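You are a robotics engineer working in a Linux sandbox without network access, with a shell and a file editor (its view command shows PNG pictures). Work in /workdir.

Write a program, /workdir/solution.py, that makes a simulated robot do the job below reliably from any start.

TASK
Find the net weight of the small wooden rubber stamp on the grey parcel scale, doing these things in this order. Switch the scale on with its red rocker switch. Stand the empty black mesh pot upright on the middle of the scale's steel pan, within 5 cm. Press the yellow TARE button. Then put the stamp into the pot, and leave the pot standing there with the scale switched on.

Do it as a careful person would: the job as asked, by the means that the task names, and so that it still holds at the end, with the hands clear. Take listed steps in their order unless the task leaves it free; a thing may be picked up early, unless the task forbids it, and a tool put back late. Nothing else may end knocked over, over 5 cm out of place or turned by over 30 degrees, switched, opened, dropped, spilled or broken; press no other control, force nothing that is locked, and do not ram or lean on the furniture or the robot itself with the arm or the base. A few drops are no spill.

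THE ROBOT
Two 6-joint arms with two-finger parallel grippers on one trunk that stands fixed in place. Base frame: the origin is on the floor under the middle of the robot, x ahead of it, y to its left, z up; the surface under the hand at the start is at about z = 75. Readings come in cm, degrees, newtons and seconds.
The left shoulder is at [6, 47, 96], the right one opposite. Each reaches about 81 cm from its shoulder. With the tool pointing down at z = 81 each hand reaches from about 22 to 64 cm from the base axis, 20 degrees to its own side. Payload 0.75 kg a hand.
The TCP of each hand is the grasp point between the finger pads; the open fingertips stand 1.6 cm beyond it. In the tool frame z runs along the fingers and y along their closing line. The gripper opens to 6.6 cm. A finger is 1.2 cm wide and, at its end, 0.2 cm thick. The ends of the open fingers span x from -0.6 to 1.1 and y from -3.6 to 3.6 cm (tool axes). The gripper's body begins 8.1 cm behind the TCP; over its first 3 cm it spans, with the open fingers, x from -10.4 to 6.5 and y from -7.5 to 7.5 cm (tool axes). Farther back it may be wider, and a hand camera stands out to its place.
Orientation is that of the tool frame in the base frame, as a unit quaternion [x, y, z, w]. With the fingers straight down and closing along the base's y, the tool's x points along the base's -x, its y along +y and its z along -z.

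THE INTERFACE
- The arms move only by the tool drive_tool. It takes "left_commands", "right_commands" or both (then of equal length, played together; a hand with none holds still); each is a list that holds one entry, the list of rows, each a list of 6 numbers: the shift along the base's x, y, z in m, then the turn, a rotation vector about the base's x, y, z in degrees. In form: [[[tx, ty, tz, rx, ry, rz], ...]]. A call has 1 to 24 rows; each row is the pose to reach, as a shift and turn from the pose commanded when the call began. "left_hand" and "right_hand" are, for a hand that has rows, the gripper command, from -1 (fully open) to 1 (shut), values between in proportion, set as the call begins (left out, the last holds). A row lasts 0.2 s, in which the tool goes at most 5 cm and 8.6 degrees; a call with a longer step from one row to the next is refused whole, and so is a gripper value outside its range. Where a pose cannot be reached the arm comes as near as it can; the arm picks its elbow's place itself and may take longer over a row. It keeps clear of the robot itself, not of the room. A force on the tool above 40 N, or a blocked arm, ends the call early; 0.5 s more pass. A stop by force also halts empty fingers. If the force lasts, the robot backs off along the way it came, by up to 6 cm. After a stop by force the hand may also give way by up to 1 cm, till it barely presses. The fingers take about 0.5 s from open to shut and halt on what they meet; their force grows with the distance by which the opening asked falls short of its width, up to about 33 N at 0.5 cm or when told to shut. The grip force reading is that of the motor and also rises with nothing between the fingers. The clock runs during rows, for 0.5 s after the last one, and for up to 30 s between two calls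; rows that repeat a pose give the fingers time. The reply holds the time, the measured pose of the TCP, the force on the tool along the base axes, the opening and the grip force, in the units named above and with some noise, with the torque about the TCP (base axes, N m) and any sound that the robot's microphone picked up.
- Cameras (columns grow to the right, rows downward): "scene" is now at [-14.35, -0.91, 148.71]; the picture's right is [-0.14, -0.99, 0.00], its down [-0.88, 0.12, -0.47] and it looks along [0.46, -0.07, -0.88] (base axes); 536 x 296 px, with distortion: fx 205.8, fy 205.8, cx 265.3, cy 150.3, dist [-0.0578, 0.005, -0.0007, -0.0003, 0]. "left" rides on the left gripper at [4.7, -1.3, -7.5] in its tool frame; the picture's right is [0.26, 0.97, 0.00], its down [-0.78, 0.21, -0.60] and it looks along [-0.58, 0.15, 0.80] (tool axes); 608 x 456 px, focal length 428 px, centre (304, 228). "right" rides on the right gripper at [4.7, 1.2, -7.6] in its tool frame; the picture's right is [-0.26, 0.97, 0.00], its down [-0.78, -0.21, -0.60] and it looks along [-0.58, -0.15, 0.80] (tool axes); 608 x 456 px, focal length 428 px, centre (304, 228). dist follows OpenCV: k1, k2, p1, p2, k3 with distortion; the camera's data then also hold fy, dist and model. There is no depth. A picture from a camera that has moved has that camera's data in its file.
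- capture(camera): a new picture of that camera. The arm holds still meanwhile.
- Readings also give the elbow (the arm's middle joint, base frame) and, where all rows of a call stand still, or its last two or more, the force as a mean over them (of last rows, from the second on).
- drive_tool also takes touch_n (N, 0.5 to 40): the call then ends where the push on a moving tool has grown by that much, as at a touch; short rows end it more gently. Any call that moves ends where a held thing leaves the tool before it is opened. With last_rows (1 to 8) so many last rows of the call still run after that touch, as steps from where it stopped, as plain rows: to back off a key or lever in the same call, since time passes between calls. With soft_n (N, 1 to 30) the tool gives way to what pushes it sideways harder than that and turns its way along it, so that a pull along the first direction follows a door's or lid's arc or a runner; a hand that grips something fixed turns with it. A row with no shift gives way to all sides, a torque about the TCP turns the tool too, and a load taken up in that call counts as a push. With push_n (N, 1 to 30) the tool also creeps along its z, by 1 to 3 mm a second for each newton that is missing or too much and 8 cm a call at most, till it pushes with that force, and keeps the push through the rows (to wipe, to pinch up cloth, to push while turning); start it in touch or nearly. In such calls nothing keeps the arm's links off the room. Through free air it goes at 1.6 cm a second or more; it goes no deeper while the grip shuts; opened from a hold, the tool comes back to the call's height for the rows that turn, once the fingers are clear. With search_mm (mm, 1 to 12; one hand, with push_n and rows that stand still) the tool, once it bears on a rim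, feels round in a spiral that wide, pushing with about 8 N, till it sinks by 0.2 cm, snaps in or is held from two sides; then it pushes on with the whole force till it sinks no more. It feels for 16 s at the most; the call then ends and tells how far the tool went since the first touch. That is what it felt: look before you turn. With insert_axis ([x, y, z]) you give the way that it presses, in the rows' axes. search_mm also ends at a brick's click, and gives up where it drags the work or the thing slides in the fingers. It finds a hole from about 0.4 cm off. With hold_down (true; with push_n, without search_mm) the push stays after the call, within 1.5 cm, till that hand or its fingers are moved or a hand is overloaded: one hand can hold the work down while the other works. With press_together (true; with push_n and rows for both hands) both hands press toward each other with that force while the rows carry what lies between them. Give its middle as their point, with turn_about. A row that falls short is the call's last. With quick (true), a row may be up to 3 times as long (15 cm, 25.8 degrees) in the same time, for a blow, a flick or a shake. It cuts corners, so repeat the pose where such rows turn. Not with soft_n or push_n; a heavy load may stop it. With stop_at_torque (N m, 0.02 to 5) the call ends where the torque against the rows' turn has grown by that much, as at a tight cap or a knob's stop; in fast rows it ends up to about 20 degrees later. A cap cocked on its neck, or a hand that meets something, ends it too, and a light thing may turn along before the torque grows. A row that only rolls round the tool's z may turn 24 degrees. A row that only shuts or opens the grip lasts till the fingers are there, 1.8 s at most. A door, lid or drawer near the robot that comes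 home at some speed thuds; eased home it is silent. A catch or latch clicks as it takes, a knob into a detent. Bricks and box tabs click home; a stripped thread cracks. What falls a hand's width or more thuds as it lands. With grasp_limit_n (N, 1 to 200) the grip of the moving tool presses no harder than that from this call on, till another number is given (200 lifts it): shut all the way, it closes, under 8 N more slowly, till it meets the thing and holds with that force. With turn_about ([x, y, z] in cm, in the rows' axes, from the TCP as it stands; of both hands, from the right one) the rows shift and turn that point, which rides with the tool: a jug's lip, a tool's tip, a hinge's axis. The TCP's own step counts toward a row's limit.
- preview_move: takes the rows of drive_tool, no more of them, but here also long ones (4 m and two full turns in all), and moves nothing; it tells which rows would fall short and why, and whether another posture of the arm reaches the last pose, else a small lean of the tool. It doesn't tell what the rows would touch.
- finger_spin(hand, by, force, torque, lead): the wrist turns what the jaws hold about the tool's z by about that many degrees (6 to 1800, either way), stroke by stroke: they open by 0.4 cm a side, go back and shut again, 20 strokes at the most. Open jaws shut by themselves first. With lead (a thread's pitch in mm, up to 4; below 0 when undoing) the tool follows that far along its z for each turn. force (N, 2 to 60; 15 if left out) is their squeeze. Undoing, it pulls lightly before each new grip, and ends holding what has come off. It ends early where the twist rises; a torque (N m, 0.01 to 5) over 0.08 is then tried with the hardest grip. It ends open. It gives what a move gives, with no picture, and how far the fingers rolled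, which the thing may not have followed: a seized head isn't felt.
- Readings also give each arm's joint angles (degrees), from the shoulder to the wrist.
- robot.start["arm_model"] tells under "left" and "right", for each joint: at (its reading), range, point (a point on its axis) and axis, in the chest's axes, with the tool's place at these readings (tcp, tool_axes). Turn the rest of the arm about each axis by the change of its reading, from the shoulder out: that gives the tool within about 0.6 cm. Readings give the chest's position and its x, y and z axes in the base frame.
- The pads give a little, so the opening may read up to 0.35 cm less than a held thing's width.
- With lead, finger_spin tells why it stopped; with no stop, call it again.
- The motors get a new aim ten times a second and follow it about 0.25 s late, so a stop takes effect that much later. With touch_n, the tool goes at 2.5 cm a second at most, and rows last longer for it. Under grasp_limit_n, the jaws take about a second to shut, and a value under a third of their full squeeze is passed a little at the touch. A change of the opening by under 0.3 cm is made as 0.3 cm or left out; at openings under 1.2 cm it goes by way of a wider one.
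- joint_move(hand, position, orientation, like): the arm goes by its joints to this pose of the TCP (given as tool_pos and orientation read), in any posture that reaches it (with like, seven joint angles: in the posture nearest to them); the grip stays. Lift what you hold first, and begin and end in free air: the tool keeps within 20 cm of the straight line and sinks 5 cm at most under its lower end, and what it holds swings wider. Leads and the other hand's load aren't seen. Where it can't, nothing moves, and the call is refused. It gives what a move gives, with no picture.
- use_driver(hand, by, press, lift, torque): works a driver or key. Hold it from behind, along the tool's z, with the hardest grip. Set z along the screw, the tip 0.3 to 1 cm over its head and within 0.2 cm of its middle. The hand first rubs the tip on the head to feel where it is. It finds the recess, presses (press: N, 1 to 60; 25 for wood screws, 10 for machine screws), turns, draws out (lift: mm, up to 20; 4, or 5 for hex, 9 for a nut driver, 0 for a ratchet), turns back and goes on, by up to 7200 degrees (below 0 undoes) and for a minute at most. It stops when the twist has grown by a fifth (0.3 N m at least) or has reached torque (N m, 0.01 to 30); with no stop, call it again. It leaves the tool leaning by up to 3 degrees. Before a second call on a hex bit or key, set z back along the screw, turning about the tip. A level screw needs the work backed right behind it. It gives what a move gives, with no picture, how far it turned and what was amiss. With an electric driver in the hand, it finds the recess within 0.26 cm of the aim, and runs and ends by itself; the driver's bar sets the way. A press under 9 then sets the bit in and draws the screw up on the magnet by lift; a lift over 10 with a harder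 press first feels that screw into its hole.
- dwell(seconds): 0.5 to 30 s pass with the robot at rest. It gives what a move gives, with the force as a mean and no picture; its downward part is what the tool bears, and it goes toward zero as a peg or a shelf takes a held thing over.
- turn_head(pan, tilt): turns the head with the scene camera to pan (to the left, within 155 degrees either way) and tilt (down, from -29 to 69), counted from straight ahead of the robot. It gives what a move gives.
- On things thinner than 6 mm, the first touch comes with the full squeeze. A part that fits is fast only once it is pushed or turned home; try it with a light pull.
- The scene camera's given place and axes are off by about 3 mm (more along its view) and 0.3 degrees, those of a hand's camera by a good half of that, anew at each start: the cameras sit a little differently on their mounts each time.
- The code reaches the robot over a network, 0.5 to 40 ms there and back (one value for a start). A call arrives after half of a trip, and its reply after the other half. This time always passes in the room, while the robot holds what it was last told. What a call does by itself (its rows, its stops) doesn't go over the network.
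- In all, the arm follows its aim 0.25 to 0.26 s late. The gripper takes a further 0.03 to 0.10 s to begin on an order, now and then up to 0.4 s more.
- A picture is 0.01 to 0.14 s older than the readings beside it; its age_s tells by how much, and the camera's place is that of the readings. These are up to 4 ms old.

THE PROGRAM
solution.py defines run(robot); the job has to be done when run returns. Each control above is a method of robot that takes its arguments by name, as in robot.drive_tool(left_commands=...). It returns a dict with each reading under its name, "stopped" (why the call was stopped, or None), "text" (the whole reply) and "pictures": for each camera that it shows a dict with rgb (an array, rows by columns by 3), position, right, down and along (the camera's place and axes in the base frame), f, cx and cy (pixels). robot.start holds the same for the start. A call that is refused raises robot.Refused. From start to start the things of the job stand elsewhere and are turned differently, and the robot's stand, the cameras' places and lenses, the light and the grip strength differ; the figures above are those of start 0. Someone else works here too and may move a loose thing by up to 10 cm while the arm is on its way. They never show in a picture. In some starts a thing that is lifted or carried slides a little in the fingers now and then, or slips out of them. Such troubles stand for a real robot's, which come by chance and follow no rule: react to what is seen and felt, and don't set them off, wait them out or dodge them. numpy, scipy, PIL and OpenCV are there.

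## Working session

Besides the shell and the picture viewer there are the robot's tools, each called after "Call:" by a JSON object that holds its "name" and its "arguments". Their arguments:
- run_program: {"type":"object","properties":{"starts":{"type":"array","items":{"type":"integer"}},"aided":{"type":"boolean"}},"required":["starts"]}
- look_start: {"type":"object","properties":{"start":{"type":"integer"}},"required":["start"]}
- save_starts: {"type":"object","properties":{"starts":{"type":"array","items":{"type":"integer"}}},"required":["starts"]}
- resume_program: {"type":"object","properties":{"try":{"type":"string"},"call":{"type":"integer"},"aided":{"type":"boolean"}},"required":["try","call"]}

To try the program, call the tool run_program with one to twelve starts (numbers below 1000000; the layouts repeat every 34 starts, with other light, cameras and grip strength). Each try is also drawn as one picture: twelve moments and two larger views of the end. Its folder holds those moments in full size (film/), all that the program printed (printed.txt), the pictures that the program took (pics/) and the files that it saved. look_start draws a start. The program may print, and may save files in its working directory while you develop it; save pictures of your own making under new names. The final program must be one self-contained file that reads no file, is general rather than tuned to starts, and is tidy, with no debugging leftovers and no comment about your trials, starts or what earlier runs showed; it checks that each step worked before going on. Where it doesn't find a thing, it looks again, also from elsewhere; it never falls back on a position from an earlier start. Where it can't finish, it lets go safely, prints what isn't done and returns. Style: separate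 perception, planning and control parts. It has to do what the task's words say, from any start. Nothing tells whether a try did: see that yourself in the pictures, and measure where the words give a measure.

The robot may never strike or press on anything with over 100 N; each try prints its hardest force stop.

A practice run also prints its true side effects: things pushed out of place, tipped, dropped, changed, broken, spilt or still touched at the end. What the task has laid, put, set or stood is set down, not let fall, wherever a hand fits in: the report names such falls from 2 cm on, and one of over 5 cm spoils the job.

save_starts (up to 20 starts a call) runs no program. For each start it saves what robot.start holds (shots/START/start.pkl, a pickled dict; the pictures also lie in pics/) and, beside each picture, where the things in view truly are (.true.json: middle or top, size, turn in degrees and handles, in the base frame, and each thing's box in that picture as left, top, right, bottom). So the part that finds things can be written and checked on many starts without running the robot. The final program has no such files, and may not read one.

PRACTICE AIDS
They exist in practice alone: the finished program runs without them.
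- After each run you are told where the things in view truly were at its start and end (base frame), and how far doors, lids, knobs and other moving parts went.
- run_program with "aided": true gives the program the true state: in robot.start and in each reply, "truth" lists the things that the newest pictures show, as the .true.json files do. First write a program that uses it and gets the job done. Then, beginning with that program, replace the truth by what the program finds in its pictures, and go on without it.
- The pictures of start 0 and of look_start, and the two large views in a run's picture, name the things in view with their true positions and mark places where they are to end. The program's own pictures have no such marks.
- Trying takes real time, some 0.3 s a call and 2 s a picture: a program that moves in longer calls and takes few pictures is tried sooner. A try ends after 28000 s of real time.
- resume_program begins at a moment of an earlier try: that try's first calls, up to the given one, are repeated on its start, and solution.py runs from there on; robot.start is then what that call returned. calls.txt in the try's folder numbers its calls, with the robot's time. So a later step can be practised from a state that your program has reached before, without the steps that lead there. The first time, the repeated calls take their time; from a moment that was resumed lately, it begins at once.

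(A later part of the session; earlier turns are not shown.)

```bash
cd /workdir && cat src/e_hand.py
```

```text
# ---------------------------------------------------------------------------------------------
# Control
# ---------------------------------------------------------------------------------------------

MOST_PUSH = 36.0  # N
BEARING_FORCE = 16.0  # N; more upward force than the joints' friction accounts for
JOINT_PLAY = np.array([0.18, 0.85, 0.32, 0.1, 0.25, 0.15])  # how far each joint's friction holds it behind its aim


class Setback(Exception):
    """An attempt at a step has failed; the step may be tried again."""


class Body:
    """The robot, its latest readings and its scene camera."""

    def __init__(self, robot):
        self.robot = robot
        self.readings = robot.start
        self.chest = Pose(np.array(robot.start["chest position"]), np.array(robot.start["chest axes"]).T)
        self.sounds = []
        self.hands = {side: Hand(self, side) for side in ("left", "right")}
        self.arms = {side: hand.arm for side, hand in self.hands.items()}

    def call(self, control, **arguments):
        try:
            self.readings = getattr(self.robot, control)(**arguments)
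        except self.robot.Refused as refusal:
            raise Setback(f"the robot refused a move ({refusal})")
        self.sounds += [line for line in self.readings["text"].splitlines() if line.startswith("heard")]
        return self.readings

    def heard(self, sound):
        return any(sound in line for line in self.sounds)

    def picture(self, camera):
        return self.robot.capture(camera=camera)["pictures"][camera]

    def nearest_side(self, point):
        return min(self.arms, key=lambda side: np.linalg.norm(point - self.arms[side].shoulder))

    def take_turn(self, side):
        """The hand of that side, with the other one out of its way."""
        self.hands["left" if side == "right" else "right"].park()
        return self.hands[side]

    def park(self):
        for hand in sorted(self.hands.values(), key=lambda hand: hand.tool.p[2]):
            hand.park()

    def scene(self, pan, tilt):
        """A new view of the scene camera, with the grippers left out."""
        if not np.allclose(self.readings["head pan, tilt"], (pan, tilt), atol=1.0):
            self.call("turn_head", pan=pan, tilt=tilt)
        view = View(self.picture("scene"))
        for hand in self.hands.values():
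            view.block(hand.tool(box((-10, 6.5), (-7.5, 7.5), (-8, -13))), 1)
            for side in (-1, 1):
                view.block(hand.tool(np.vstack([finger(side, hand.opening), finger_root(side, hand.opening)])), 2)
        return view


class Hand:
    """One arm with its gripper and camera.

    The joints' readings miss some degrees of sag. Each look at a thing whose upright is known updates
    a correction for that, and all poses given to or by this class are the corrected ones."""

    def __init__(self, body, side):
        self.body, self.side = body, side
        self.arm = Kinematics(body.robot.start["arm_model"][side], body.chest)
        picture = body.robot.start["pictures"][side]
        self.stated_mount = self.reading.inverse @ camera_pose(picture)
        self.mount = find_mount(picture, self.stated_mount, self.opening)
        self.correction = np.eye(3)
        self.play = np.zeros(6)
        self.command = self.reading  # the sum of all commands; only its changes are used
        self.load = None

    def _read(self, name):
        return np.array(self.body.readings[f"{self.side}_{name}"])

    @property
    def reading(self):
        return Pose(self._read("tool_pos"), Rotation.from_quat(self._read("orientation")).as_matrix())

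    @property
    def tool(self):
        return Pose(self.reading.p, self.correction @ self.reading.R)

    @property
    def opening(self):
        return float(self._read("opening"))

    @property
    def force(self):
        return self._read("wrist_force")

    def view(self):
        picture = self.body.picture(self.side)
        reading = camera_pose(picture) @ self.stated_mount.inverse
        tool = Pose(reading.p, self.correction @ reading.R)
        view = View(picture, tool @ self.mount, tool.p)
        for side in (-1, 1):
            view.block(tool(finger(side, self.opening)), 6)
            view.block(tool(finger_root(side, self.opening)), 10)
        return view

    def straighten(self, view, thing, seen):
        """Take the tilt of a resting thing, as seen, for the hand's own; return the thing's pose."""
        if thing is STAMP and is_lying(seen):  # too small to lie level on an uneven bench
            return seen
        fix = thing.levelling(seen)
        self.correction = turn(fix) @ self.correction
        return seen.turned(fix, view.pivot)

    def _drive(self, rows, **options):
        """Drive through poses, each given as its shift and turn from the last command."""
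        self.command = self.command.turned(rows[-1][3:]).shifted(rows[-1][:3])
        rows = [[float(value) for value in row * (0.01, 0.01, 0.01, 1, 1, 1)] for row in np.array(rows)]
        return self.body.call("drive_tool", **{f"{self.side}_commands": [rows]}, **options)

    def _follow(self, path, rest=2):
        """Drive along poses as they should read, each joint led by the play that its friction asks for."""
        joints, play = self.arm.joints(path[0]), self.play
        offset = self.arm.joints(self.reading) - joints
        aims = [self.arm.pose(joints + play)]
        for pose in path[1:]:
            change = wrapped(self.arm.joints(pose) - joints)
            joints = joints + change
            play = np.clip(play + 12 * JOINT_PLAY * change, -JOINT_PLAY, JOINT_PLAY)
            start, aim = aims[-1], self.arm.pose(joints + play)
            shift, rotation = aim.p - start.p, turn_vector(aim.R @ start.R.T)
            count = int(max(np.linalg.norm(shift) / 4.5, np.linalg.norm(rotation) / 8.3)) + 1
            aims += [start.turned(rotation * k / count).shifted(shift * k / count) for k in range(1, count + 1)]
        aims += [aims[-1]] * rest
        for first in range(0, len(aims) - 1, 24):
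            reply = self._drive([aims[first].step_to(aim) for aim in aims[first + 1:first + 25]])
            if reply["stopped"]:
                self.play = np.zeros(6)
                return reply["stopped"]
            if "out of reach" in reply["text"]:
                break
        self.play = np.clip(play + wrapped(joints + offset - self.arm.joints(self.reading)), -JOINT_PLAY, JOINT_PLAY)
        return None

    def _target(self, goal, pivot=None):
        target = Pose(goal.p, self.correction.T @ goal.R)
        return self.arm.leaned_into_reach(target, goal.p if pivot is None else pivot)

    def move(self, goal, within=0.5, step=2.5, pivot=None):
        """Go to a pose, and correct till the tool is within that distance of it."""
        target = self._target(goal, pivot)
        stops = 0
        for _ in range(7):
            miss = np.linalg.norm((target.p - self.reading.p) * (1.0, 1.0, 0.6))
            if miss < within and np.linalg.norm(turn_vector(target.R @ self.reading.R.T)) < 0.6 + 3 * within:
                return
            stopped = self._follow(self.arm.path(self.reading, target, step), 4 if within < 0.3 else 2)
            if stopped and self.load and self.opening < self.load.thing.widths[0]:
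                raise Setback(f"the {self.load.thing.name} has slipped out of the fingers")
            if stopped:
                stops += 1
                if stops > (2 if self.arm.stretch(self.reading) > EASY_STRETCH else 0):
                    raise Setback(f"a force has stopped the {self.side} arm")
            elif self.force[2] > BEARING_FORCE and self.reading.p[2] > target.p[2] + 0.2:
                raise Setback(f"the {self.side} hand has come down on something")
        if np.linalg.norm(target.p - self.reading.p) > within + 0.8:
            raise Setback(f"the {self.side} arm can't get to its place")

    def _over(self, pose, height, stretch=FULL_STRETCH):
        """A pose raised to that height, and drawn in to that stretch of the arm."""
        raised = self.arm.raised(Pose(pose.p, self.correction.T @ pose.R), height, stretch)
        return Pose(raised.p, pose.R)

    def rise(self, height):
        if self.tool.p[2] < height - 1.0:
            self.move(self._over(self.tool, height), 1.5)

    def travel(self, goal, within=0.5):
        """Go to a pose by way of a height that is clear of all things, the arm well bent on the way."""
        height = BENCH_HEIGHT + TRAVEL_HEIGHT
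        if np.linalg.norm(flat(goal.p - self.tool.p)) > 4 or np.linalg.norm(turn_vector(goal.R @ self.tool.R.T)) > 20:
            self.rise(height)
            for pose, stretch in ((self.tool, EASY_STRETCH), (goal, EASY_STRETCH), (goal, FULL_STRETCH)):
                self.move(self._over(pose, height, stretch), 2.0, 3.5)
        self.move(goal, within)

    def park(self):
        """Stand clear of the things and of the scene camera's view."""
        place = self.arm.shoulder + (23.0, -0.06 * self.arm.shoulder[1], 9.0)
        if np.linalg.norm(place - self.tool.p) > 4:
            self.rise(BENCH_HEIGHT + TRAVEL_HEIGHT)
            roll = np.clip(self.arm.joints(self.reading)[5], -150, 150)
            self.move(Pose(place, tool_axes(self.arm.bearing(place), 0, roll)), 3.0, 3.5)
        self.correction = np.eye(3)

    def grip(self, opening):
        """Open the fingers that wide; 0 shuts them."""
        command = float(np.clip(1 - 2 * opening / FULL_OPENING, -1, 1))
        self._drive([[0.0] * 6] * 3, **{f"{self.side}_hand": command})

    def _sink(self, depth):
        """Step down by at most that depth, steering the tool along the vertical; yield each step's descent.

        Left to themselves, the soft joints would let the tool slide sideways as the force on it grows."""
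        start = self.reading
        stopped = self._follow([start, start.shifted(-0.25 * UP)])
        for _ in range(int(4 * depth) + 30):
            height = self.reading.p[2]
            if stopped or height < start.p[2] - depth:
                return
            step = 0.6 * self.reading.step_to(start)
            step[2] = -0.25
            stopped = self._drive([step] * 3)["stopped"]
            yield height - self.reading.p[2]

    def feel_down(self, depth):
        """Step down by at most that depth; tell whether something has come to bear the tool or its load."""
        lag, friction = 0.0, 7.0
        for sunk in self._sink(depth):
            lag = max(0.0, lag + 0.22 - sunk)
            if sunk > 0.18:
                friction = max(friction, self.force[2])
            if lag > 0.9 or self.force[2] > friction + 4.0:
                return True
        return bool(self.body.readings["stopped"])

    def drag(self, shift, angle):
        """Shift the tool and then turn it about the vertical, keeping up its push on what it bears on."""
        for step in np.concatenate([shift, 0 * UP]), np.concatenate([0 * UP, angle * UP]):
            if self._drive([step * share for share in np.linspace(0, 1, 24)])["stopped"]:
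                return

    def push(self, depth):
        """Push straight down, by at most that depth, and come back the same way; tell whether something clicked."""
        command, play = self.command, self.play
        self.body.sounds.clear()
        for _ in self._sink(depth):
            if self.body.heard("click") or np.linalg.norm(self.force) > MOST_PUSH:
                break
        if not self.body.readings["stopped"]:
            way_back = self.command.step_to(command)
            self._drive([way_back * min(k / 5, 1.0) for k in range(1, 8)])
            self.play = play
        return self.body.heard("click")
```

```bash
cd /workdir && cat src/f_job.py
```

```text
HEAD_LOOKS = ((0, 50), (20, 54), (-20, 54))
HAND_LOOKS = box((50, 33), (-25, 25, 0, -48, 48), (0,))
SURE, LIKELY = 0.78, 0.6  # scores of a fit
MOST_TILT = 13.0  # of a resting thing, as a hand sees it
MOST_NEW_TILT = 7.0  # the same, where the hand has hardly moved since its last look


class Scout:
    """Looks for the things, with the head and with the hands, and keeps the world up to date."""

    def __init__(self, body):
        self.body = body
        self.world = World()
        self.first_places = {}
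        self.misses = {}  # per thing, where a hand has looked for it in vain

    def locate(self, *things):
        self.body.park()
        view = self.body.scene(*HEAD_LOOKS[0])
        for thing in things:
            last = self.world.pop(thing, None)
            self.world[thing] = self._search(thing, view, last)
            self.first_places.setdefault(thing, thing.underside(self.world[thing]))

    def _search(self, thing, view, last):
        """Look with the head; what it leaves in doubt, or shows lying, is looked at with a hand."""
        leads = []
        for look in HEAD_LOOKS:
            view = view if look == HEAD_LOOKS[0] else self.body.scene(*look)
            for fit in self._scene_fits(thing, view, last):
                missed = np.linalg.norm(fit.pose.p - self.misses.get(thing, np.inf)) < 2.0
                if fit.score > SURE and not missed and not is_lying(fit.pose):
                    return fit.pose
                leads.append(fit)
        points = []
        for fit in sorted(leads, key=lambda fit: -fit.score):
            if fit.score > LIKELY and all(np.linalg.norm(fit.pose.p - point) > 8.0 for point in points):
                points.append(thing.underside(fit.pose))
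        for point in [*points[:3], *HAND_LOOKS]:
            pose = self._search_from_above(thing, self.world.ground(point))
            if pose is not None:
                self.misses.pop(thing, None)
                return pose
        raise Setback(f"the {thing.name} can't be found")

    def _scene_fits(self, thing, view, last):
        """Fits of a thing in a scene picture: standing near its last place, standing anywhere, lying anywhere."""
        if thing is SCALE:
            pose = find_scale(view, np.array([48.0, 0.0, BENCH_HEIGHT + PAN_HEIGHT]), 26)
            yield from [Fit(pose, {}, {}, 1.0)] if pose else []
            return
        near = [(self.world.ground(last.p), 3)] if last else []
        wide = [(self.world[SCALE].p, 22)] + [(np.array([45.0, y, BENCH_HEIGHT]), 26) for y in (-25, 25)]
        for areas, lying in ((near, False), (wide, False), (wide, True)):
            fits = [fit for middle, radius in areas
                    for fit in find_far(view, thing.shape, thing.postures(middle, lying), radius)]
            yield from sorted((fit for fit in fits if self.world.bears(thing, fit.pose)), key=lambda fit: -fit.score)

    def _search_from_above(self, thing, point):
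        hand, _ = self.aim_camera(point, 33.0)
        view = hand.view()
        fit = find_at_rest(view, thing, point, 15.0)
        if fit.score > LIKELY and np.linalg.norm(thing.levelling(fit.pose)) < MOST_TILT:
            return hand.straighten(view, thing, fit.pose)
        return None

    def aim_camera(self, point, distance, avoid=()):
        """Bring a hand's camera over a point; return the hand and its line of sight."""
        near = {side: hand.tool for side, hand in self.body.hands.items()}
        side, tool, sight = plan_look(self.body.arms, self.world, point, near, distance, avoid)
        hand = self.body.take_turn(side)
        hand.travel(tool, 1.0)
        return hand, sight

    def look_at(self, hand, thing, guess, radius, most_tilt=MOST_TILT):
        """A hand's view of a thing near a guess, the fit in that view, and where the thing is for this hand."""
        view = hand.view()
        for part in hand.load.thing.shape if hand.load else ():
            view.block((hand.tool @ hand.load.held)(part.corners), 6)
        fit = find_close(view, thing.shape, guess, radius)
        if fit.score < (0.4 if hand.load else LIKELY) or np.linalg.norm(thing.levelling(fit.pose)) > most_tilt:
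            self.misses[thing] = self.world[thing].p
            raise Setback(f"the {thing.name} isn't where it was seen")
        return view, fit, hand.straighten(view, thing, fit.pose)

    def close_in(self, hand, thing, contact):
        """Come down over a thing, looking on the way; return where it is for this hand.

        contact gives the tool's pose at the thing for a pose of the thing."""
        def over(pose):
            return [hover(thing, pose, contact(pose), height) for height in thing.looks]

        hand.travel(over(self.world[thing])[0], 0.8)
        pose = self.look_at(hand, thing, self.world[thing], 3.5)[2]
        for _ in range(4):
            high, low = over(pose)
            if np.linalg.norm(flat(low.p - hand.tool.p)) > 2.5:
                hand.move(high, 0.8)
            else:
                hand.move(low, 0.25)
            pose = self.look_at(hand, thing, pose, 2.0)[2]
            if np.linalg.norm(over(pose)[1].p - hand.tool.p) < 0.8:
                return pose
        raise Setback(f"the hand doesn't settle over the {thing.name}")

    def check_load(self, hand):
        """See whether and how a hand still holds its thing."""
        load = hand.load
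        if hand.opening < load.thing.widths[0]:
            raise Setback(f"the {load.thing.name} has slipped out of the fingers")
        fit = find_held(hand.view(), load.thing.shape, hand.tool, load.held)
        if fit:
            load.held = hand.tool.inverse @ fit.pose

    def read_scale(self):
        """What the display shows, as read_digits tells it; where glare hides it, it is seen from elsewhere."""
        sights, texts = [], []
        for _ in range(4):
            hand, sight = self.aim_camera(self.world[SCALE](DISPLAY.mean(0)), 22.0, sights)
            sights.append(sight)
            view, fit, _ = self.look_at(hand, SCALE, self.world[SCALE], 3.5)
            text = read_display(view, fit.pose)
            if text or text == "" and text in texts:
                return text
            texts.append(text)
        return None

    def stamp_is_in_pot(self):
        for _ in range(2):
            pot = self.world[POT]
            hand, _ = self.aim_camera(pot((0, 0, POT_HEIGHT)), 20.0)
            view, fit, _ = self.look_at(hand, POT, pot, 3.5)
            share = wood_in_pot(view, fit.pose)
            if share is not None:
                return share > 0.04
        raise Setback("the pot's floor can't be seen")


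class Handler:
    """Presses, picks up and sets down."""

    def __init__(self, body, scout):
        self.body, self.scout, self.world = body, scout, scout.world

    def press(self, spot):
        """Press a spot of the scale's panel with the shut fingers; tell whether it clicked."""
        side, axes = plan_press(self.body.arms, self.world, self.world[SCALE](spot))
        hand = self.body.take_turn(side)
        point = self.scout.close_in(hand, SCALE, lambda scale: pressing_pose(scale(spot), axes))(spot)
        contact = pressing_pose(point, axes)
        hand.grip(0)
        hand.move(contact.shifted(UP * 1.0), 0.12, 1.0, point)
        clicked = hand.push(2.5)
        hand.move(contact.shifted(UP * 6.0), 1.5)
        hand.grip(FULL_OPENING)
        return clicked

    def pick_up(self, hand, thing, grip, cramped=False):
        """Grip a thing and lift it to carrying height; where it is cramped, the fingers come down narrowed."""
        pose = self.scout.close_in(hand, thing, grip)
        if cramped:
            hand.grip(NARROW_OPENING)
        hand.move(grip(pose).shifted(-2.5 * is_lying(pose) * grip(pose).R[:, 2]), 0.15, 1.5)
        with suppress(Setback):
            pose = self.scout.look_at(hand, thing, pose, 1.0)[2]
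        hand.move(grip(pose), 0.15, 1.5)
        held, place = hand.tool.inverse @ pose, thing.underside(pose)
        hand.grip(0)
        if not thing.widths[0] < hand.opening < thing.widths[1]:
            raise Setback(f"the fingers have missed the {thing.name}")
        hand.load = Load(thing, held, place, is_lying(pose))
        hand.move(hand.tool.shifted(UP * (self.world[SCALE].p[2] + CARRY_HEIGHT - place[2])), 1.0, 2.0)
        self.scout.check_load(hand)

    def holding_pose(self, hand, point):
        return plan_hold(hand.arm, self.world, hand.load, point, hand.reading)

    def hold_at(self, hand, point, within):
        """Carry the load till its underside is at a point."""
        hand.move(self.holding_pose(hand, point), within, 2.0, point)
        self.scout.check_load(hand)

    def set_down(self, hand, point):
        self.hold_at(hand, point + CARRY_HEIGHT * UP, 0.5)
        self.hold_at(hand, point + 1.5 * UP, 0.25)
        if not hand.feel_down(4.0):
            raise Setback(f"nothing bears the {hand.load.thing.name}")
        self.let_go(hand, 3.6)

    def lower_into_pot(self, hand):
        """Bring the stamp over the pot, lower it to the pot's floor and let it go."""
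        pot, load = self.world[POT], hand.load
        over_rim = UP * (POT_HEIGHT + 1.0)
        inward = unit(flat(hand.arm.shoulder - pot.p))
        entry = self.holding_pose(hand, pot.p + over_rim)
        hand.move(entry.shifted(10.5 * inward + CARRY_HEIGHT * UP - over_rim), 1.0, 2.0)
        hand.move(entry.shifted(10.5 * inward + 0.7 * UP), 1.0, 2.0)
        for back in (4.0, 0.0, 0.0):
            self.hold_at(hand, pot.p + over_rim + back * (inward + 0.2 * UP), 0.15 + 0.2 * back)
            pot = self.scout.look_at(hand, POT, pot, 2.5)[2]
        entry = self.holding_pose(hand, pot.p + over_rim)
        hand.move(entry.shifted(UP * -3.0), 0.15, 0.7, pot.p + over_rim - 3 * UP)
        pot = self.scout.look_at(hand, POT, pot, 1.0, MOST_NEW_TILT)[2]
        self.scout.check_load(hand)
        low, gap = plan_lowering(hand.arm, pot, entry, load.held, hand.opening)
        hand.move(low.shifted(UP * 1.5), 0.2, 0.8)
        hand.feel_down(hand.tool.p[2] - low.p[2] + gap + 1.0)
        if hand.tool.p[2] > low.p[2] + 1.2:
            raise Setback("the stamp doesn't go down into the pot")
        self.let_go(hand, 0.6, entry)

    def let_go(self, hand, by, way_out=None):
        """Open the fingers by so much, draw back to a pose or upward, and open them fully there."""
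        hand.grip(hand.opening + by)
        hand.load = None
        if way_out:
            hand.move(way_out, 1.5, 1.0)
        else:
            hand.rise(hand.tool.p[2] + 6.0)
        hand.grip(FULL_OPENING)

    def take_home(self, hand):
        """Lift a hand's load clear of everything, turn it as it is to rest, and set it down on its home."""
        load = hand.load
        past_pot = load.thing is STAMP and self.world.is_over_pan(hand.tool.p)
        height = self.world[SCALE].p[2] + CARRY_HEIGHT + (POT_HEIGHT if past_pot else 3.0)
        hand.rise(height + np.linalg.norm(load.held.p))
        low = load.home + 1.5 * UP
        hand.move(self.holding_pose(hand, low).shifted(UP * (height - low[2])), 1.0, 2.0)
        self.set_down(hand, load.home)

    def stand_up(self, hand, thing, point):
        """Stand a lying thing on a point; if it lies the wrong way for the hand to do that, only turn it."""
        cost, grip = plan_righting(hand.arm, self.world, thing, self.world[thing])
        awkward = cost > 4.0
        if awkward and thing is POT:
            self.drag_pot(hand)
            return
        if awkward:
            cost, grip = plan_relaying(hand.arm, self.world)
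        if cost >= NO_ROOM:
            raise Setback(f"the fingers have no room at the {thing.name}")
        self.pick_up(hand, thing, grip, cramped=True)
        hand.load.home, hand.load.lying = point, awkward
        self.take_home(hand)

    def drag_pot(self, hand):
        grip, shift, angle = plan_dragging(hand.arm, self.world)
        pot = self.scout.close_in(hand, POT, grip)
        hand.move(grip(pot).shifted(UP), 0.15, 1.5)
        if not hand.feel_down(2.5):
            raise Setback("the fingers have missed the pot")
        hand.drag(shift, angle)
        self.let_go(hand, FULL_OPENING)

    def free_hands(self):
        """Set down what a setback has left in a hand, and draw back with open fingers."""
        for hand in self.body.hands.values():
            if hand.load and hand.opening > hand.load.thing.widths[0]:
                try:
                    self.take_home(hand)
                except Setback:
                    hand.feel_down(hand.tool.p[2] - BENCH_HEIGHT)
                    self.let_go(hand, 0.6)
            hand.load = None
            if hand.opening < FULL_OPENING - 0.3:
                hand.grip(max(hand.opening, 3.2))
                hand.rise(BENCH_HEIGHT + TRAVEL_HEIGHT)
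                hand.grip(FULL_OPENING)


# How far from the middle of the pan the pot may be seen. The task allows 5, and putting the stamp in may shift it.
WELL_CENTRED, CENTRED = 3.5, 4.4
MOST_ATTEMPTS = 18


class Job:
    """The task's steps in their order, each checked before the next."""

    def __init__(self, robot):
        self.body = Body(robot)
        self.scout = Scout(self.body)
        self.handler = Handler(self.body, self.scout)
        self.world = self.scout.world
        self.switched_on = self.tared = self.stamp_lifted = self.stamp_in_pot = False
        self.weight = None
        self.rocker_spots = cycle(ROCKER_ON)
        self.placings = 0
        self.drift = {side: np.zeros(3) for side in self.body.hands}  # how far from its aim it has stood the pot

    @property
    def pot_stands(self):
        return self.world.pot_offset < (CENTRED if self.tared or self.placings > 2 else WELL_CENTRED)

    def open_steps(self):
        steps = ((self.switched_on, self.switch_on, "switching the scale on"),
                 (self.pot_stands, self.stand_pot, "standing the pot on the middle of the pan"),
                 (self.tared, self.tare, "pressing TARE"),
                 (self.stamp_in_pot, self.put_stamp, "putting the stamp into the pot"))
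        return [(step, name) for done, step, name in steps if not done]

    def switch_on(self):
        clicked = self.handler.press(next(self.rocker_spots))
        text = self.scout.read_scale()
        if text == "" or text is None and not clicked:
            raise Setback("the display stays dark")
        self.switched_on = True

    def stand_pot(self):
        world, body = self.world, self.body
        self.tared = self.stamp_in_pot = False
        if STAMP not in self.scout.first_places:
            self.scout.locate(STAMP)
        hand = body.take_turn(body.nearest_side(world[POT].p))
        spot = plan_spot(body.arms, world[SCALE], hand.side, body.nearest_side(self.scout.first_places[STAMP]))
        if is_lying(world[POT]):
            self.handler.stand_up(hand, POT, spot)
            return
        grips = [partial(wall_grip, wall=wall) for wall in (-1, 1)]
        grip = plan_transfer(hand.arm, world, POT, grips, spot + CARRY_HEIGHT * UP)
        self.handler.pick_up(hand, POT, grip, cramped=self.stamp_lifted)
        self.handler.set_down(hand, spot - self.drift[hand.side])
        self.placings += 1
        self.scout.locate(SCALE, POT)
        if np.linalg.norm(world[POT].p - spot) < 4.0:
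            self.drift[hand.side] += flat(world[POT].p - spot)
        if not self.pot_stands:
            raise Setback("the pot stands too far from the middle of the pan")

    def tare(self):
        """Press TARE, unless an earlier tare has to hold because the stamp already weighs on the pan."""
        if not self.stamp_lifted or self.scout.read_scale() in ("0", ""):
            clicked = self.handler.press(TARE)
            text = self.scout.read_scale()
            self.switched_on = text != ""
            if text != "0" and not (text is None and clicked):
                raise Setback("the display doesn't show 0")
        self.tared = True

    def put_stamp(self):
        world, body, scout = self.world, self.body, self.scout
        if not (self.stamp_lifted and scout.stamp_is_in_pot()):
            scout.locate(STAMP)
            hand = body.take_turn(body.nearest_side(world[STAMP].p))
            if is_lying(world[STAMP]):
                vacated = scout.first_places[STAMP], scout.first_places[POT]
                self.handler.stand_up(hand, STAMP, min(vacated, key=lambda p: np.linalg.norm(p - hand.arm.shoulder)))
                return
            grip = plan_transfer(hand.arm, world, STAMP, [knob_grip], world[POT].p + UP * (POT_HEIGHT + 1.0))
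            self.handler.pick_up(hand, STAMP, grip)
            self.stamp_lifted = True
            self.handler.lower_into_pot(hand)
            if not scout.stamp_is_in_pot():
                raise Setback("the stamp isn't in the pot")
        self.stamp_in_pot = True
        self.weight = scout.read_scale()

    def attempt_next_step(self):
        """Clear the hands, see how things stand and try the first open step; tell whether the job is done."""
        self.handler.free_hands()
        self.scout.locate(SCALE, POT)
        for step, _ in self.open_steps():
            step()
            return False
        return True

    def withdraw(self):
        self.handler.free_hands()
        self.body.park()
        return True

    def run(self):
        persist(self.attempt_next_step, MOST_ATTEMPTS)
        persist(self.withdraw, 3)
        for _, name in self.open_steps():
            print(f"Not done: {name}.")
        if self.weight:
            print(f"The stamp's net weight is {self.weight} g.")


def persist(action, attempts):
    """Repeat an action, through setbacks, till it tells that it is done."""
    for _ in range(attempts):
        try:
            if action():
                return
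        except Setback as setback:
            print(f"Setback: {setback}.")


def run(robot):
    Job(robot).run()
```

```bash
cd /workdir && cat dev/c37.py dev/ed.py mk.sh dev/hook.py dev/sm.sh; ls runs/050_start319/pics | grep -v json | sed -n 20,70p | tr '\n' ' '; sed -n 160,185p runs/050_start319/calls.txt | cut -c1-150; cat runs/050_start319/printed.txt | head -30
```

```text
from lib import *
import json
from PIL import Image
def pic(f):
    j=json.load(open(f[:-4]+'.json')); j=dict(j); j['rgb']=np.array(Image.open(f).convert('RGB'))
    return j
MOUNT={'right':Pose(np.array([4.7,1.2,-7.6]),Rot.from_matrix(np.array([[-0.26,0.97,0],[-0.78,-0.21,-0.6],[-0.58,-0.15,0.8]]).T).as_matrix()),
       'left':Pose(np.array([4.7,-1.3,-7.5]),Rot.from_matrix(np.array([[0.26,0.97,0],[-0.78,0.21,-0.6],[-0.58,0.15,0.8]]).T).as_matrix())}
def handview(f,op=6.6):
    side='left' if 'left' in f else 'right'; p=pic(f)
    m=find_mount(pic(os.path.dirname(f)+'/000_%s.png'%side),MOUNT[side],6.6)
    tool=camera_pose(p)@MOUNT[side].inverse
    v=View(p,tool@m,tool.p)
    for s in(-1,1): v.block(tool(finger(s,op)),6); v.block(tool(finger_root(s,op)),10)
    return v,tool
if __name__=='__main__':
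    ims=[]
    for n,pt in(('015_right',(57,-31.5,75)),('059_right',(57,-31.5,75)),('067_right',(50,-25,75)),('110_right',(57,-31.5,75))):
        v,tool=handview('/workdir/runs/043_start245/pics/%s.png'%n); pt=np.array(pt,float)
        for lying in(False,True):
            f=find_anywhere(v,POT.shape,POT.postures(pt,lying),15.); g=polished(v,POT.shape,f)
            print(n,lying,'%.2f %.2f'%(f.score,g.score),g.pose.p,'lev %.1f'%np.linalg.norm(POT.levelling(g.pose)),{k:round(float(x),2) for k,x in g.support.items()})
            ims.append(draw(v,POT.shape,g.pose))
        f=find_close(v,POT.shape,Pose(np.array([57.2,-31.2,75.]),np.eye(3)),3.5); print('   close %.2f'%f.score,f.pose.p,'%.1f'%f.pose.lean,{k:round(float(x),2) for k,x in f.support.items()})
        ims.append(draw(v,POT.shape,f.pose))
    save(ims,'m0.png',3,.6)
def sub(f,a,b):
    s=open(f).read(); assert s.count(a)==1,(f,a,s.count(a)); open(f,'w').write(s.replace(a,b))
def cut(f,a,b,new=''):
    s=open(f).read(); i=s.index(a); j=s.index(b,i) if b else len(s); open(f,'w').write(s[:i]+new+s[j:])
A,S,V,P,H,J=['/workdir/src/'+n+'.py' for n in('a_head','b_shapes','c_vision','d_plan','e_hand','f_job')]
#!/bin/sh
cd /workdir
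if [ "$1" = final ]; then cat src/*.py > solution.py; else cat src/*.py dev/hook.py > solution.py; fi
python3 -c "import ast;ast.parse(open('solution.py').read())"


# ---- dev hook ----
import pickle as _pk, traceback as _tb, os as _os, time as _time
np.set_printoptions(precision=2,suppress=True,linewidth=200)
_LOG=[]; _N=[0]; _ROB=[None]; _TR=open('trace.txt','w')
def _t(*a): print(*a,file=_TR,flush=True)
_print=print
def print(*a,**k):
    _print(*a,**k)
    if 'file' not in k: _print('PRINT',*a,file=_TR,flush=True)
class _Rob:
    def __init__(s,r): s._r=r; s.start=r.start; s.Refused=r.Refused; s.n=0; s.truth={}
    def __getattr__(s,name):
        f=getattr(s._r,name)
        def g(**k):
            o=f(**k); s.n+=1
            oo=dict(o)
            if 'pictures' in oo: oo['pictures']={c:{a:b for a,b in p.items() if a!='rgb'} for c,p in oo['pictures'].items()}
            _LOG.append((name,k,oo))
            for q in o.get('truth') or []:
                if 'centre' in q or q['name']=='scale platter': s.truth[q['name']]=q
            if name=='drive_tool':
                h='left' if 'left_commands' in k else 'right'; rows=k[h+'_commands'][0]
                ex=[l for l in o['text'].split('\n') if not l.startswith(('left_','right_','chest','head pan','time','left joints','right joints'))]
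                _t(' #%d t=%.1f %s n=%d d=%s'%(s.n,o['time'],h[0],len(rows),np.array(rows[-1][:3])*100),'g=%.2f'%k[h+'_hand'] if h+'_hand' in k else '','->',o[h+'_tool_pos'],'F',o[h+'_wrist_force'],'op',o[h+'_opening'],o[h+'_grasp_force'],'e%.0f'%(o[h+'_joint angles'][3]-11.3),o['stopped'] or '',*ex)
            return o
        return g
def _overlay(view,shape,fit,tag):
    _N[0]+=1; name='fit%03d_%s'%(_N[0],shape[-1].name)
    im=np.clip(view.rgb,0,255).astype(np.uint8).copy(); im[view.blocked>0]=im[view.blocked>0]//2+np.uint8([40,0,0])
    for part,P,Nn in outline(view,shape,fit.pose,6):
        for u in view.project(fit.pose(P)):
            if abs(u).max()<5000: cv2.circle(im,tuple(int(round(a)) for a in u),1 if im.shape[0]>400 else 0,(255,0,255),-1)
    cv2.putText(im,'%s %s %.2f'%(name,tag,fit.score),(3,im.shape[0]-6),0,.5,(255,255,0),1)
    cv2.imwrite(name+'.jpg',im[...,::-1],[1,85])
    tr=_ROB[0].truth.get({'foot':'pen pot','knob':'rubber stamp','display':'scale platter'}.get(shape[-1].name))
    _t(name,tag,'#%d'%_ROB[0].n,'score %.2f'%fit.score,' '.join('%s %.2f/%.2f'%(k,fit.support[k],fit.visible[k]) for k in fit.support),'p',fit.pose.p,'lean %.1f'%fit.pose.lean,('true %s tilt %s'%(tr.get('centre',tr.get('top')),tr.get('tilt')) if tr else ''))
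    return name
_depth=[0]
def _wrap(fn,pick=lambda r:r):
    def g(view,shape,*a,**k):
        _depth[0]+=1
        try: r=fn(view,shape,*a,**k)
        finally: _depth[0]-=1
        if _depth[0]==0 and shape[-1].name in('foot','knob','display') and pick(r) is not None:
            name=_overlay(view,shape,pick(r),fn.__name__)
            pl=lambda x: ('Pose',x.p,x.R) if isinstance(x,Pose) else ('Doubt',x.across,x.up,x.yaw,x.aim) if isinstance(x,Doubt) else [pl(y) for y in x] if isinstance(x,list) else x
            _pk.dump(dict(fn=fn.__name__,rgb=view.rgb.astype(np.uint8),blocked=np.packbits(view.blocked),cam=pl(view.camera),pivot=view.pivot,focal=view.focal,centre=view.centre,dist=view.distortion,shape=shape[-1].name,args=[pl(x) for x in a],result=pl(pick(r).pose),score=pick(r).score),open(name+'.pkl','wb'))
        return r
    return g
fit_shape=_wrap(fit_shape); find_close=_wrap(find_close); find_far=_wrap(find_far,lambda r:r[0] if r else None)
for _n in ('find_held','find_anywhere'):
    if _n in globals(): globals()[_n]=_wrap(globals()[_n])
def _quiet(fn):
    def g(*a,**k):
        _depth[0]+=1
        try: return fn(*a,**k)
        finally: _depth[0]-=1
    return g
find_scale=_quiet(find_scale)
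_rd=read_display
def read_display(view,scale):
    r=_rd(view,scale); im,sh=display_image(view,scale); np.save('lcd%03d.npy'%_N[0],im); _t('LCD',repr(r),'shown %.2f'%sh); return r
_st=Hand.straighten
def _straighten(self,*a,**k):
    r=_st(self,*a,**k); _t('   -> p',r.p,'correction',turn_vector(self.correction),'tilt %.0f'%(180-self.tool.lean),'q',np.round(self.arm.joints(self.reading))); return r
Hand.straighten=_straighten
_si=Setback.__init__
def _sinit(self,*a):
    _t('SETBACK',*a); _si(self,*a)
Setback.__init__=_sinit
_wp=wood_in_pot
def wood_in_pot(*a):
    r=_wp(*a); _t('WOOD',r); return r
_pl=plan_lowering
def plan_lowering(arm,pot,entry,held,op):
    low,gap=_pl(arm,pot,entry,held,op); _t('LOWERING gap %.1f lean %.0f tilt %.0f->%.0f z %.2f'%(gap,(low@held).lean,180-entry.lean,180-low.lean,low.p[2])); return low,gap
_cl=Scout.check_load
def _check(self,hand):
    h=hand.load.held; _cl(self,hand); n=hand.load.held; _t('   HELD',n.p,'moved',n.p-h.p,'turned',turn_vector(n.R@h.R.T))
Scout.check_load=_check
_lo=Scout.locate
def _locate(self,*things):
    _depth[0]+=1
    try: _lo(self,*things)
    finally: _depth[0]-=1
    for th in things:
        tr=_ROB[0].truth.get({'pot':'pen pot','stamp':'rubber stamp','scale':'scale platter'}[th.name]) or {}
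        _t('LOCATED',th.name,th.underside(self.world[th]),'lean %.0f yaw %.0f'%(self.world[th].lean,heading(self.world[th].R[:,0])),'true',tr.get('centre',tr.get('top')),tr.get('tilt'),tr.get('yaw'))
Scout.locate=_locate
_sf=Scout._scene_fits
def _fits(self,thing,view,last):
    for f in _sf(self,thing,view,last):
        if thing is not SCALE: _t('   scene',thing.name,'%.2f'%f.score,thing.underside(f.pose),'lying'*is_lying(f.pose).item()) if f.score>.55 else 0
        yield f
Scout._scene_fits=_fits
_run=run
def run(robot):
    _ROB[0]=_Rob(robot); _resume(_ROB[0]); t0=_time.process_time()
    try: _run(_ROB[0])
    except Exception:
        print(_tb.format_exc()[-900:])
    finally:
        _t('cpu %.0f'%(_time.process_time()-t0))
        _pk.dump(_LOG,open('calls.pkl','wb'))
_pu=Hand.push
def _push(self,depth):
    r=_pu(self,depth); _t('PUSH',r); return r
Hand.push=_push

_AM={'left': {'at': [49.96, 5.97, 0.0, 81.76, 0.03, 92.92, 49.93], 'range': [[-175.0, 175.0], [-104.0, 70.0], [0.0, 0.0], [2.0, 178.0], [-175.0, 175.0], [-105.0, 126.0], [-175.0, 175.0]], 'point': [[6.0, 47.0, -4.81], [6.0, 47.0, 0.0], [6.0, 47.0, 0.0], [11.82, 40.07, 29.22], [24.67, 24.77, 30.01], [31.1, 17.12, 30.4], [31.02, 17.21, 19.93]], 'axis': [[0.0, 0.0, -1.0], [0.7656, 0.6433, 0.0], [0.0, 0.0, 0.0], [0.7656, 0.6433, 0.0], [-0.6428, 0.765, -0.0395], [0.7656, 0.6433, -0.0006], [0.0078, -0.0085, 0.9999]], 'slides': [False, False, False, False, False, False, False], 'tcp': [30.95, 17.29, 10.43], 'tool_axes': [[-1.0, -0.0002, 0.007], [-0.0001, 1.0, 0.0085], [-0.007, 0.0085, -0.9999]]}, 'right': {'at': [50.92, 11.62, 0.0, 80.1, -0.04, 89.1, 50.86], 'range': [[-175.0, 175.0], [-104.0, 70.0], [0.0, 0.0], [2.0, 178.0], [-175.0, 175.0], [-105.0, 126.0], [-175.0, 175.0]], 'point': [[6.0, -47.0, -4.8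], [6.0, -47.0, 0.0], [6.0, -47.0, 0.0], [13.49, -37.78, 28.19], [26.09, -22.26, 27.59], [32.39, -14.5, 27.29], [32.3, -14.62, 16.81]], 'axis': [[0.0, 0.0, 1.0], [-0.7763, 0.6304, 0.0], [0.0, 0.0, 0.0], [-0.7763, 0.6304, 0.0], [0.6301, 0.776, -0.0299], [-0.7763, 0.6304, -0.0007], [-0.0085, -0.0115, -0.9999]], 'slides': [False, False, False, False, False, False, False], 'tcp': [32.23, -14.73, 7.31], 'tool_axes': [[-1.0, -0.0002, 0.0077], [-0.0003, 0.9999, -0.0115], [-0.0077, -0.0115, -0.9999]]}}
def _resume(r):
    if 'left' in r.start.get('pictures',{}) and 'right' in r.start['pictures'] and 'arm_model' in r.start and r.start['time']<1: return
    r.drive_tool(left_commands=[[[0.]*6]*5],right_commands=[[[0.]*6]*5],left_hand=-1,right_hand=-1)
    pics={c:r.capture(camera=c)['pictures'][c] for c in('left','right')}
    o=r.capture(camera='scene'); pics['scene']=o['pictures']['scene']
    r.start={**r.start,**o,'pictures':pics}; r.start.setdefault('arm_model',_AM)

_pr=Handler.stand_up
def _su(self,hand,thing,point):
    c,g=plan_righting(hand.arm,self.world,thing,self.world[thing]); _t('STAND_UP',thing.name,hand.side,'cost %.1f'%c,{k:v for k,v in g.keywords.items() if k!='thing'}); return _pr(self,hand,thing,point)
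Handler.stand_up=_su
#!/bin/sh
# summary of a run prefix
for d in /workdir/runs/$1_start*; do echo "== $(basename $d) $(grep -c '^ #' $d/trace.txt) drives; $(tail -1 $d/trace.txt)"; grep -n 'SETBACK\|stopped in\|LOWERING\|Traceback\|Error\|out of reach\|LCD\|PUSH\|thud' $d/trace.txt | sed 's/stopped in row.*/STOP/; s/stops so far.*N//' | cut -c1-150 | tr '\n' '|' ; echo; done
107_left.png 110_scene.png 115_left.png 119_left.png 124_left.png 127_left.png 129_left.png 133_left.png 147_scene.png 148_scene.png 151_left.png 156_left.png 173_left.png 176_scene.png 177_scene.png 181_left.png 186_left.png 191_left.png 195_left.png 202_scene.png 204_left.png 206_scene.png 208_scene.png 210_scene.png 212_left.png 216_right.png 219_left.png 222_left.png 225_right.png 229_left.png 232_right.png 236_left.png 238_left.png 242_right.png 245_left.png 248_scene.png 250_left.png 252_scene.png 254_scene.png 256_scene.png 258_left.png 261_right.png 264_right.png 267_left.png 269_left.png 273_right.png 276_left.png 279_right.png 283_left.png 285_left.png 288_right.png 160 291.0 s drive_tool
161 292.5 s drive_tool
162 292.5 s capture
163 294.4 s drive_tool
164 296.0 s drive_tool
165 297.9 s drive_tool
166 297.9 s capture
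167 300.5 s drive_tool
168 301.9 s drive_tool
169 303.4 s drive_tool
170 304.7 s drive_tool
171 307.1 s drive_tool
172 307.1 s capture
173 310.8 s drive_tool
174 310.8 s capture
175 314.6 s drive_tool
176 314.6 s capture
177 325.8 s turn_head
178 325.8 s capture
179 337.4 s turn_head
180 337.5 s capture
181 349.9 s drive_tool
182 350.0 s capture
183 359.4 s drive_tool
184 362.1 s drive_tool
185 362.2 s capture
Setback: the pot stands too far from the middle of the pan.
Setback: the pot isn't where it was seen.
Setback: the stamp has slipped out of the fingers.
Setback: the stamp can't be found.
Setback: the stamp can't be found.
Setback: the stamp can't be found.
Setback: the stamp can't be found.
Setback: the stamp can't be found.
Setback: the stamp can't be found.
Setback: the stamp can't be found.
Setback: the stamp can't be found.
Setback: the stamp can't be found.
Setback: the stamp can't be found.
Setback: the stamp can't be found.
Setback: the stamp isn't where it was seen.
Not done: putting the stamp into the pot.
```

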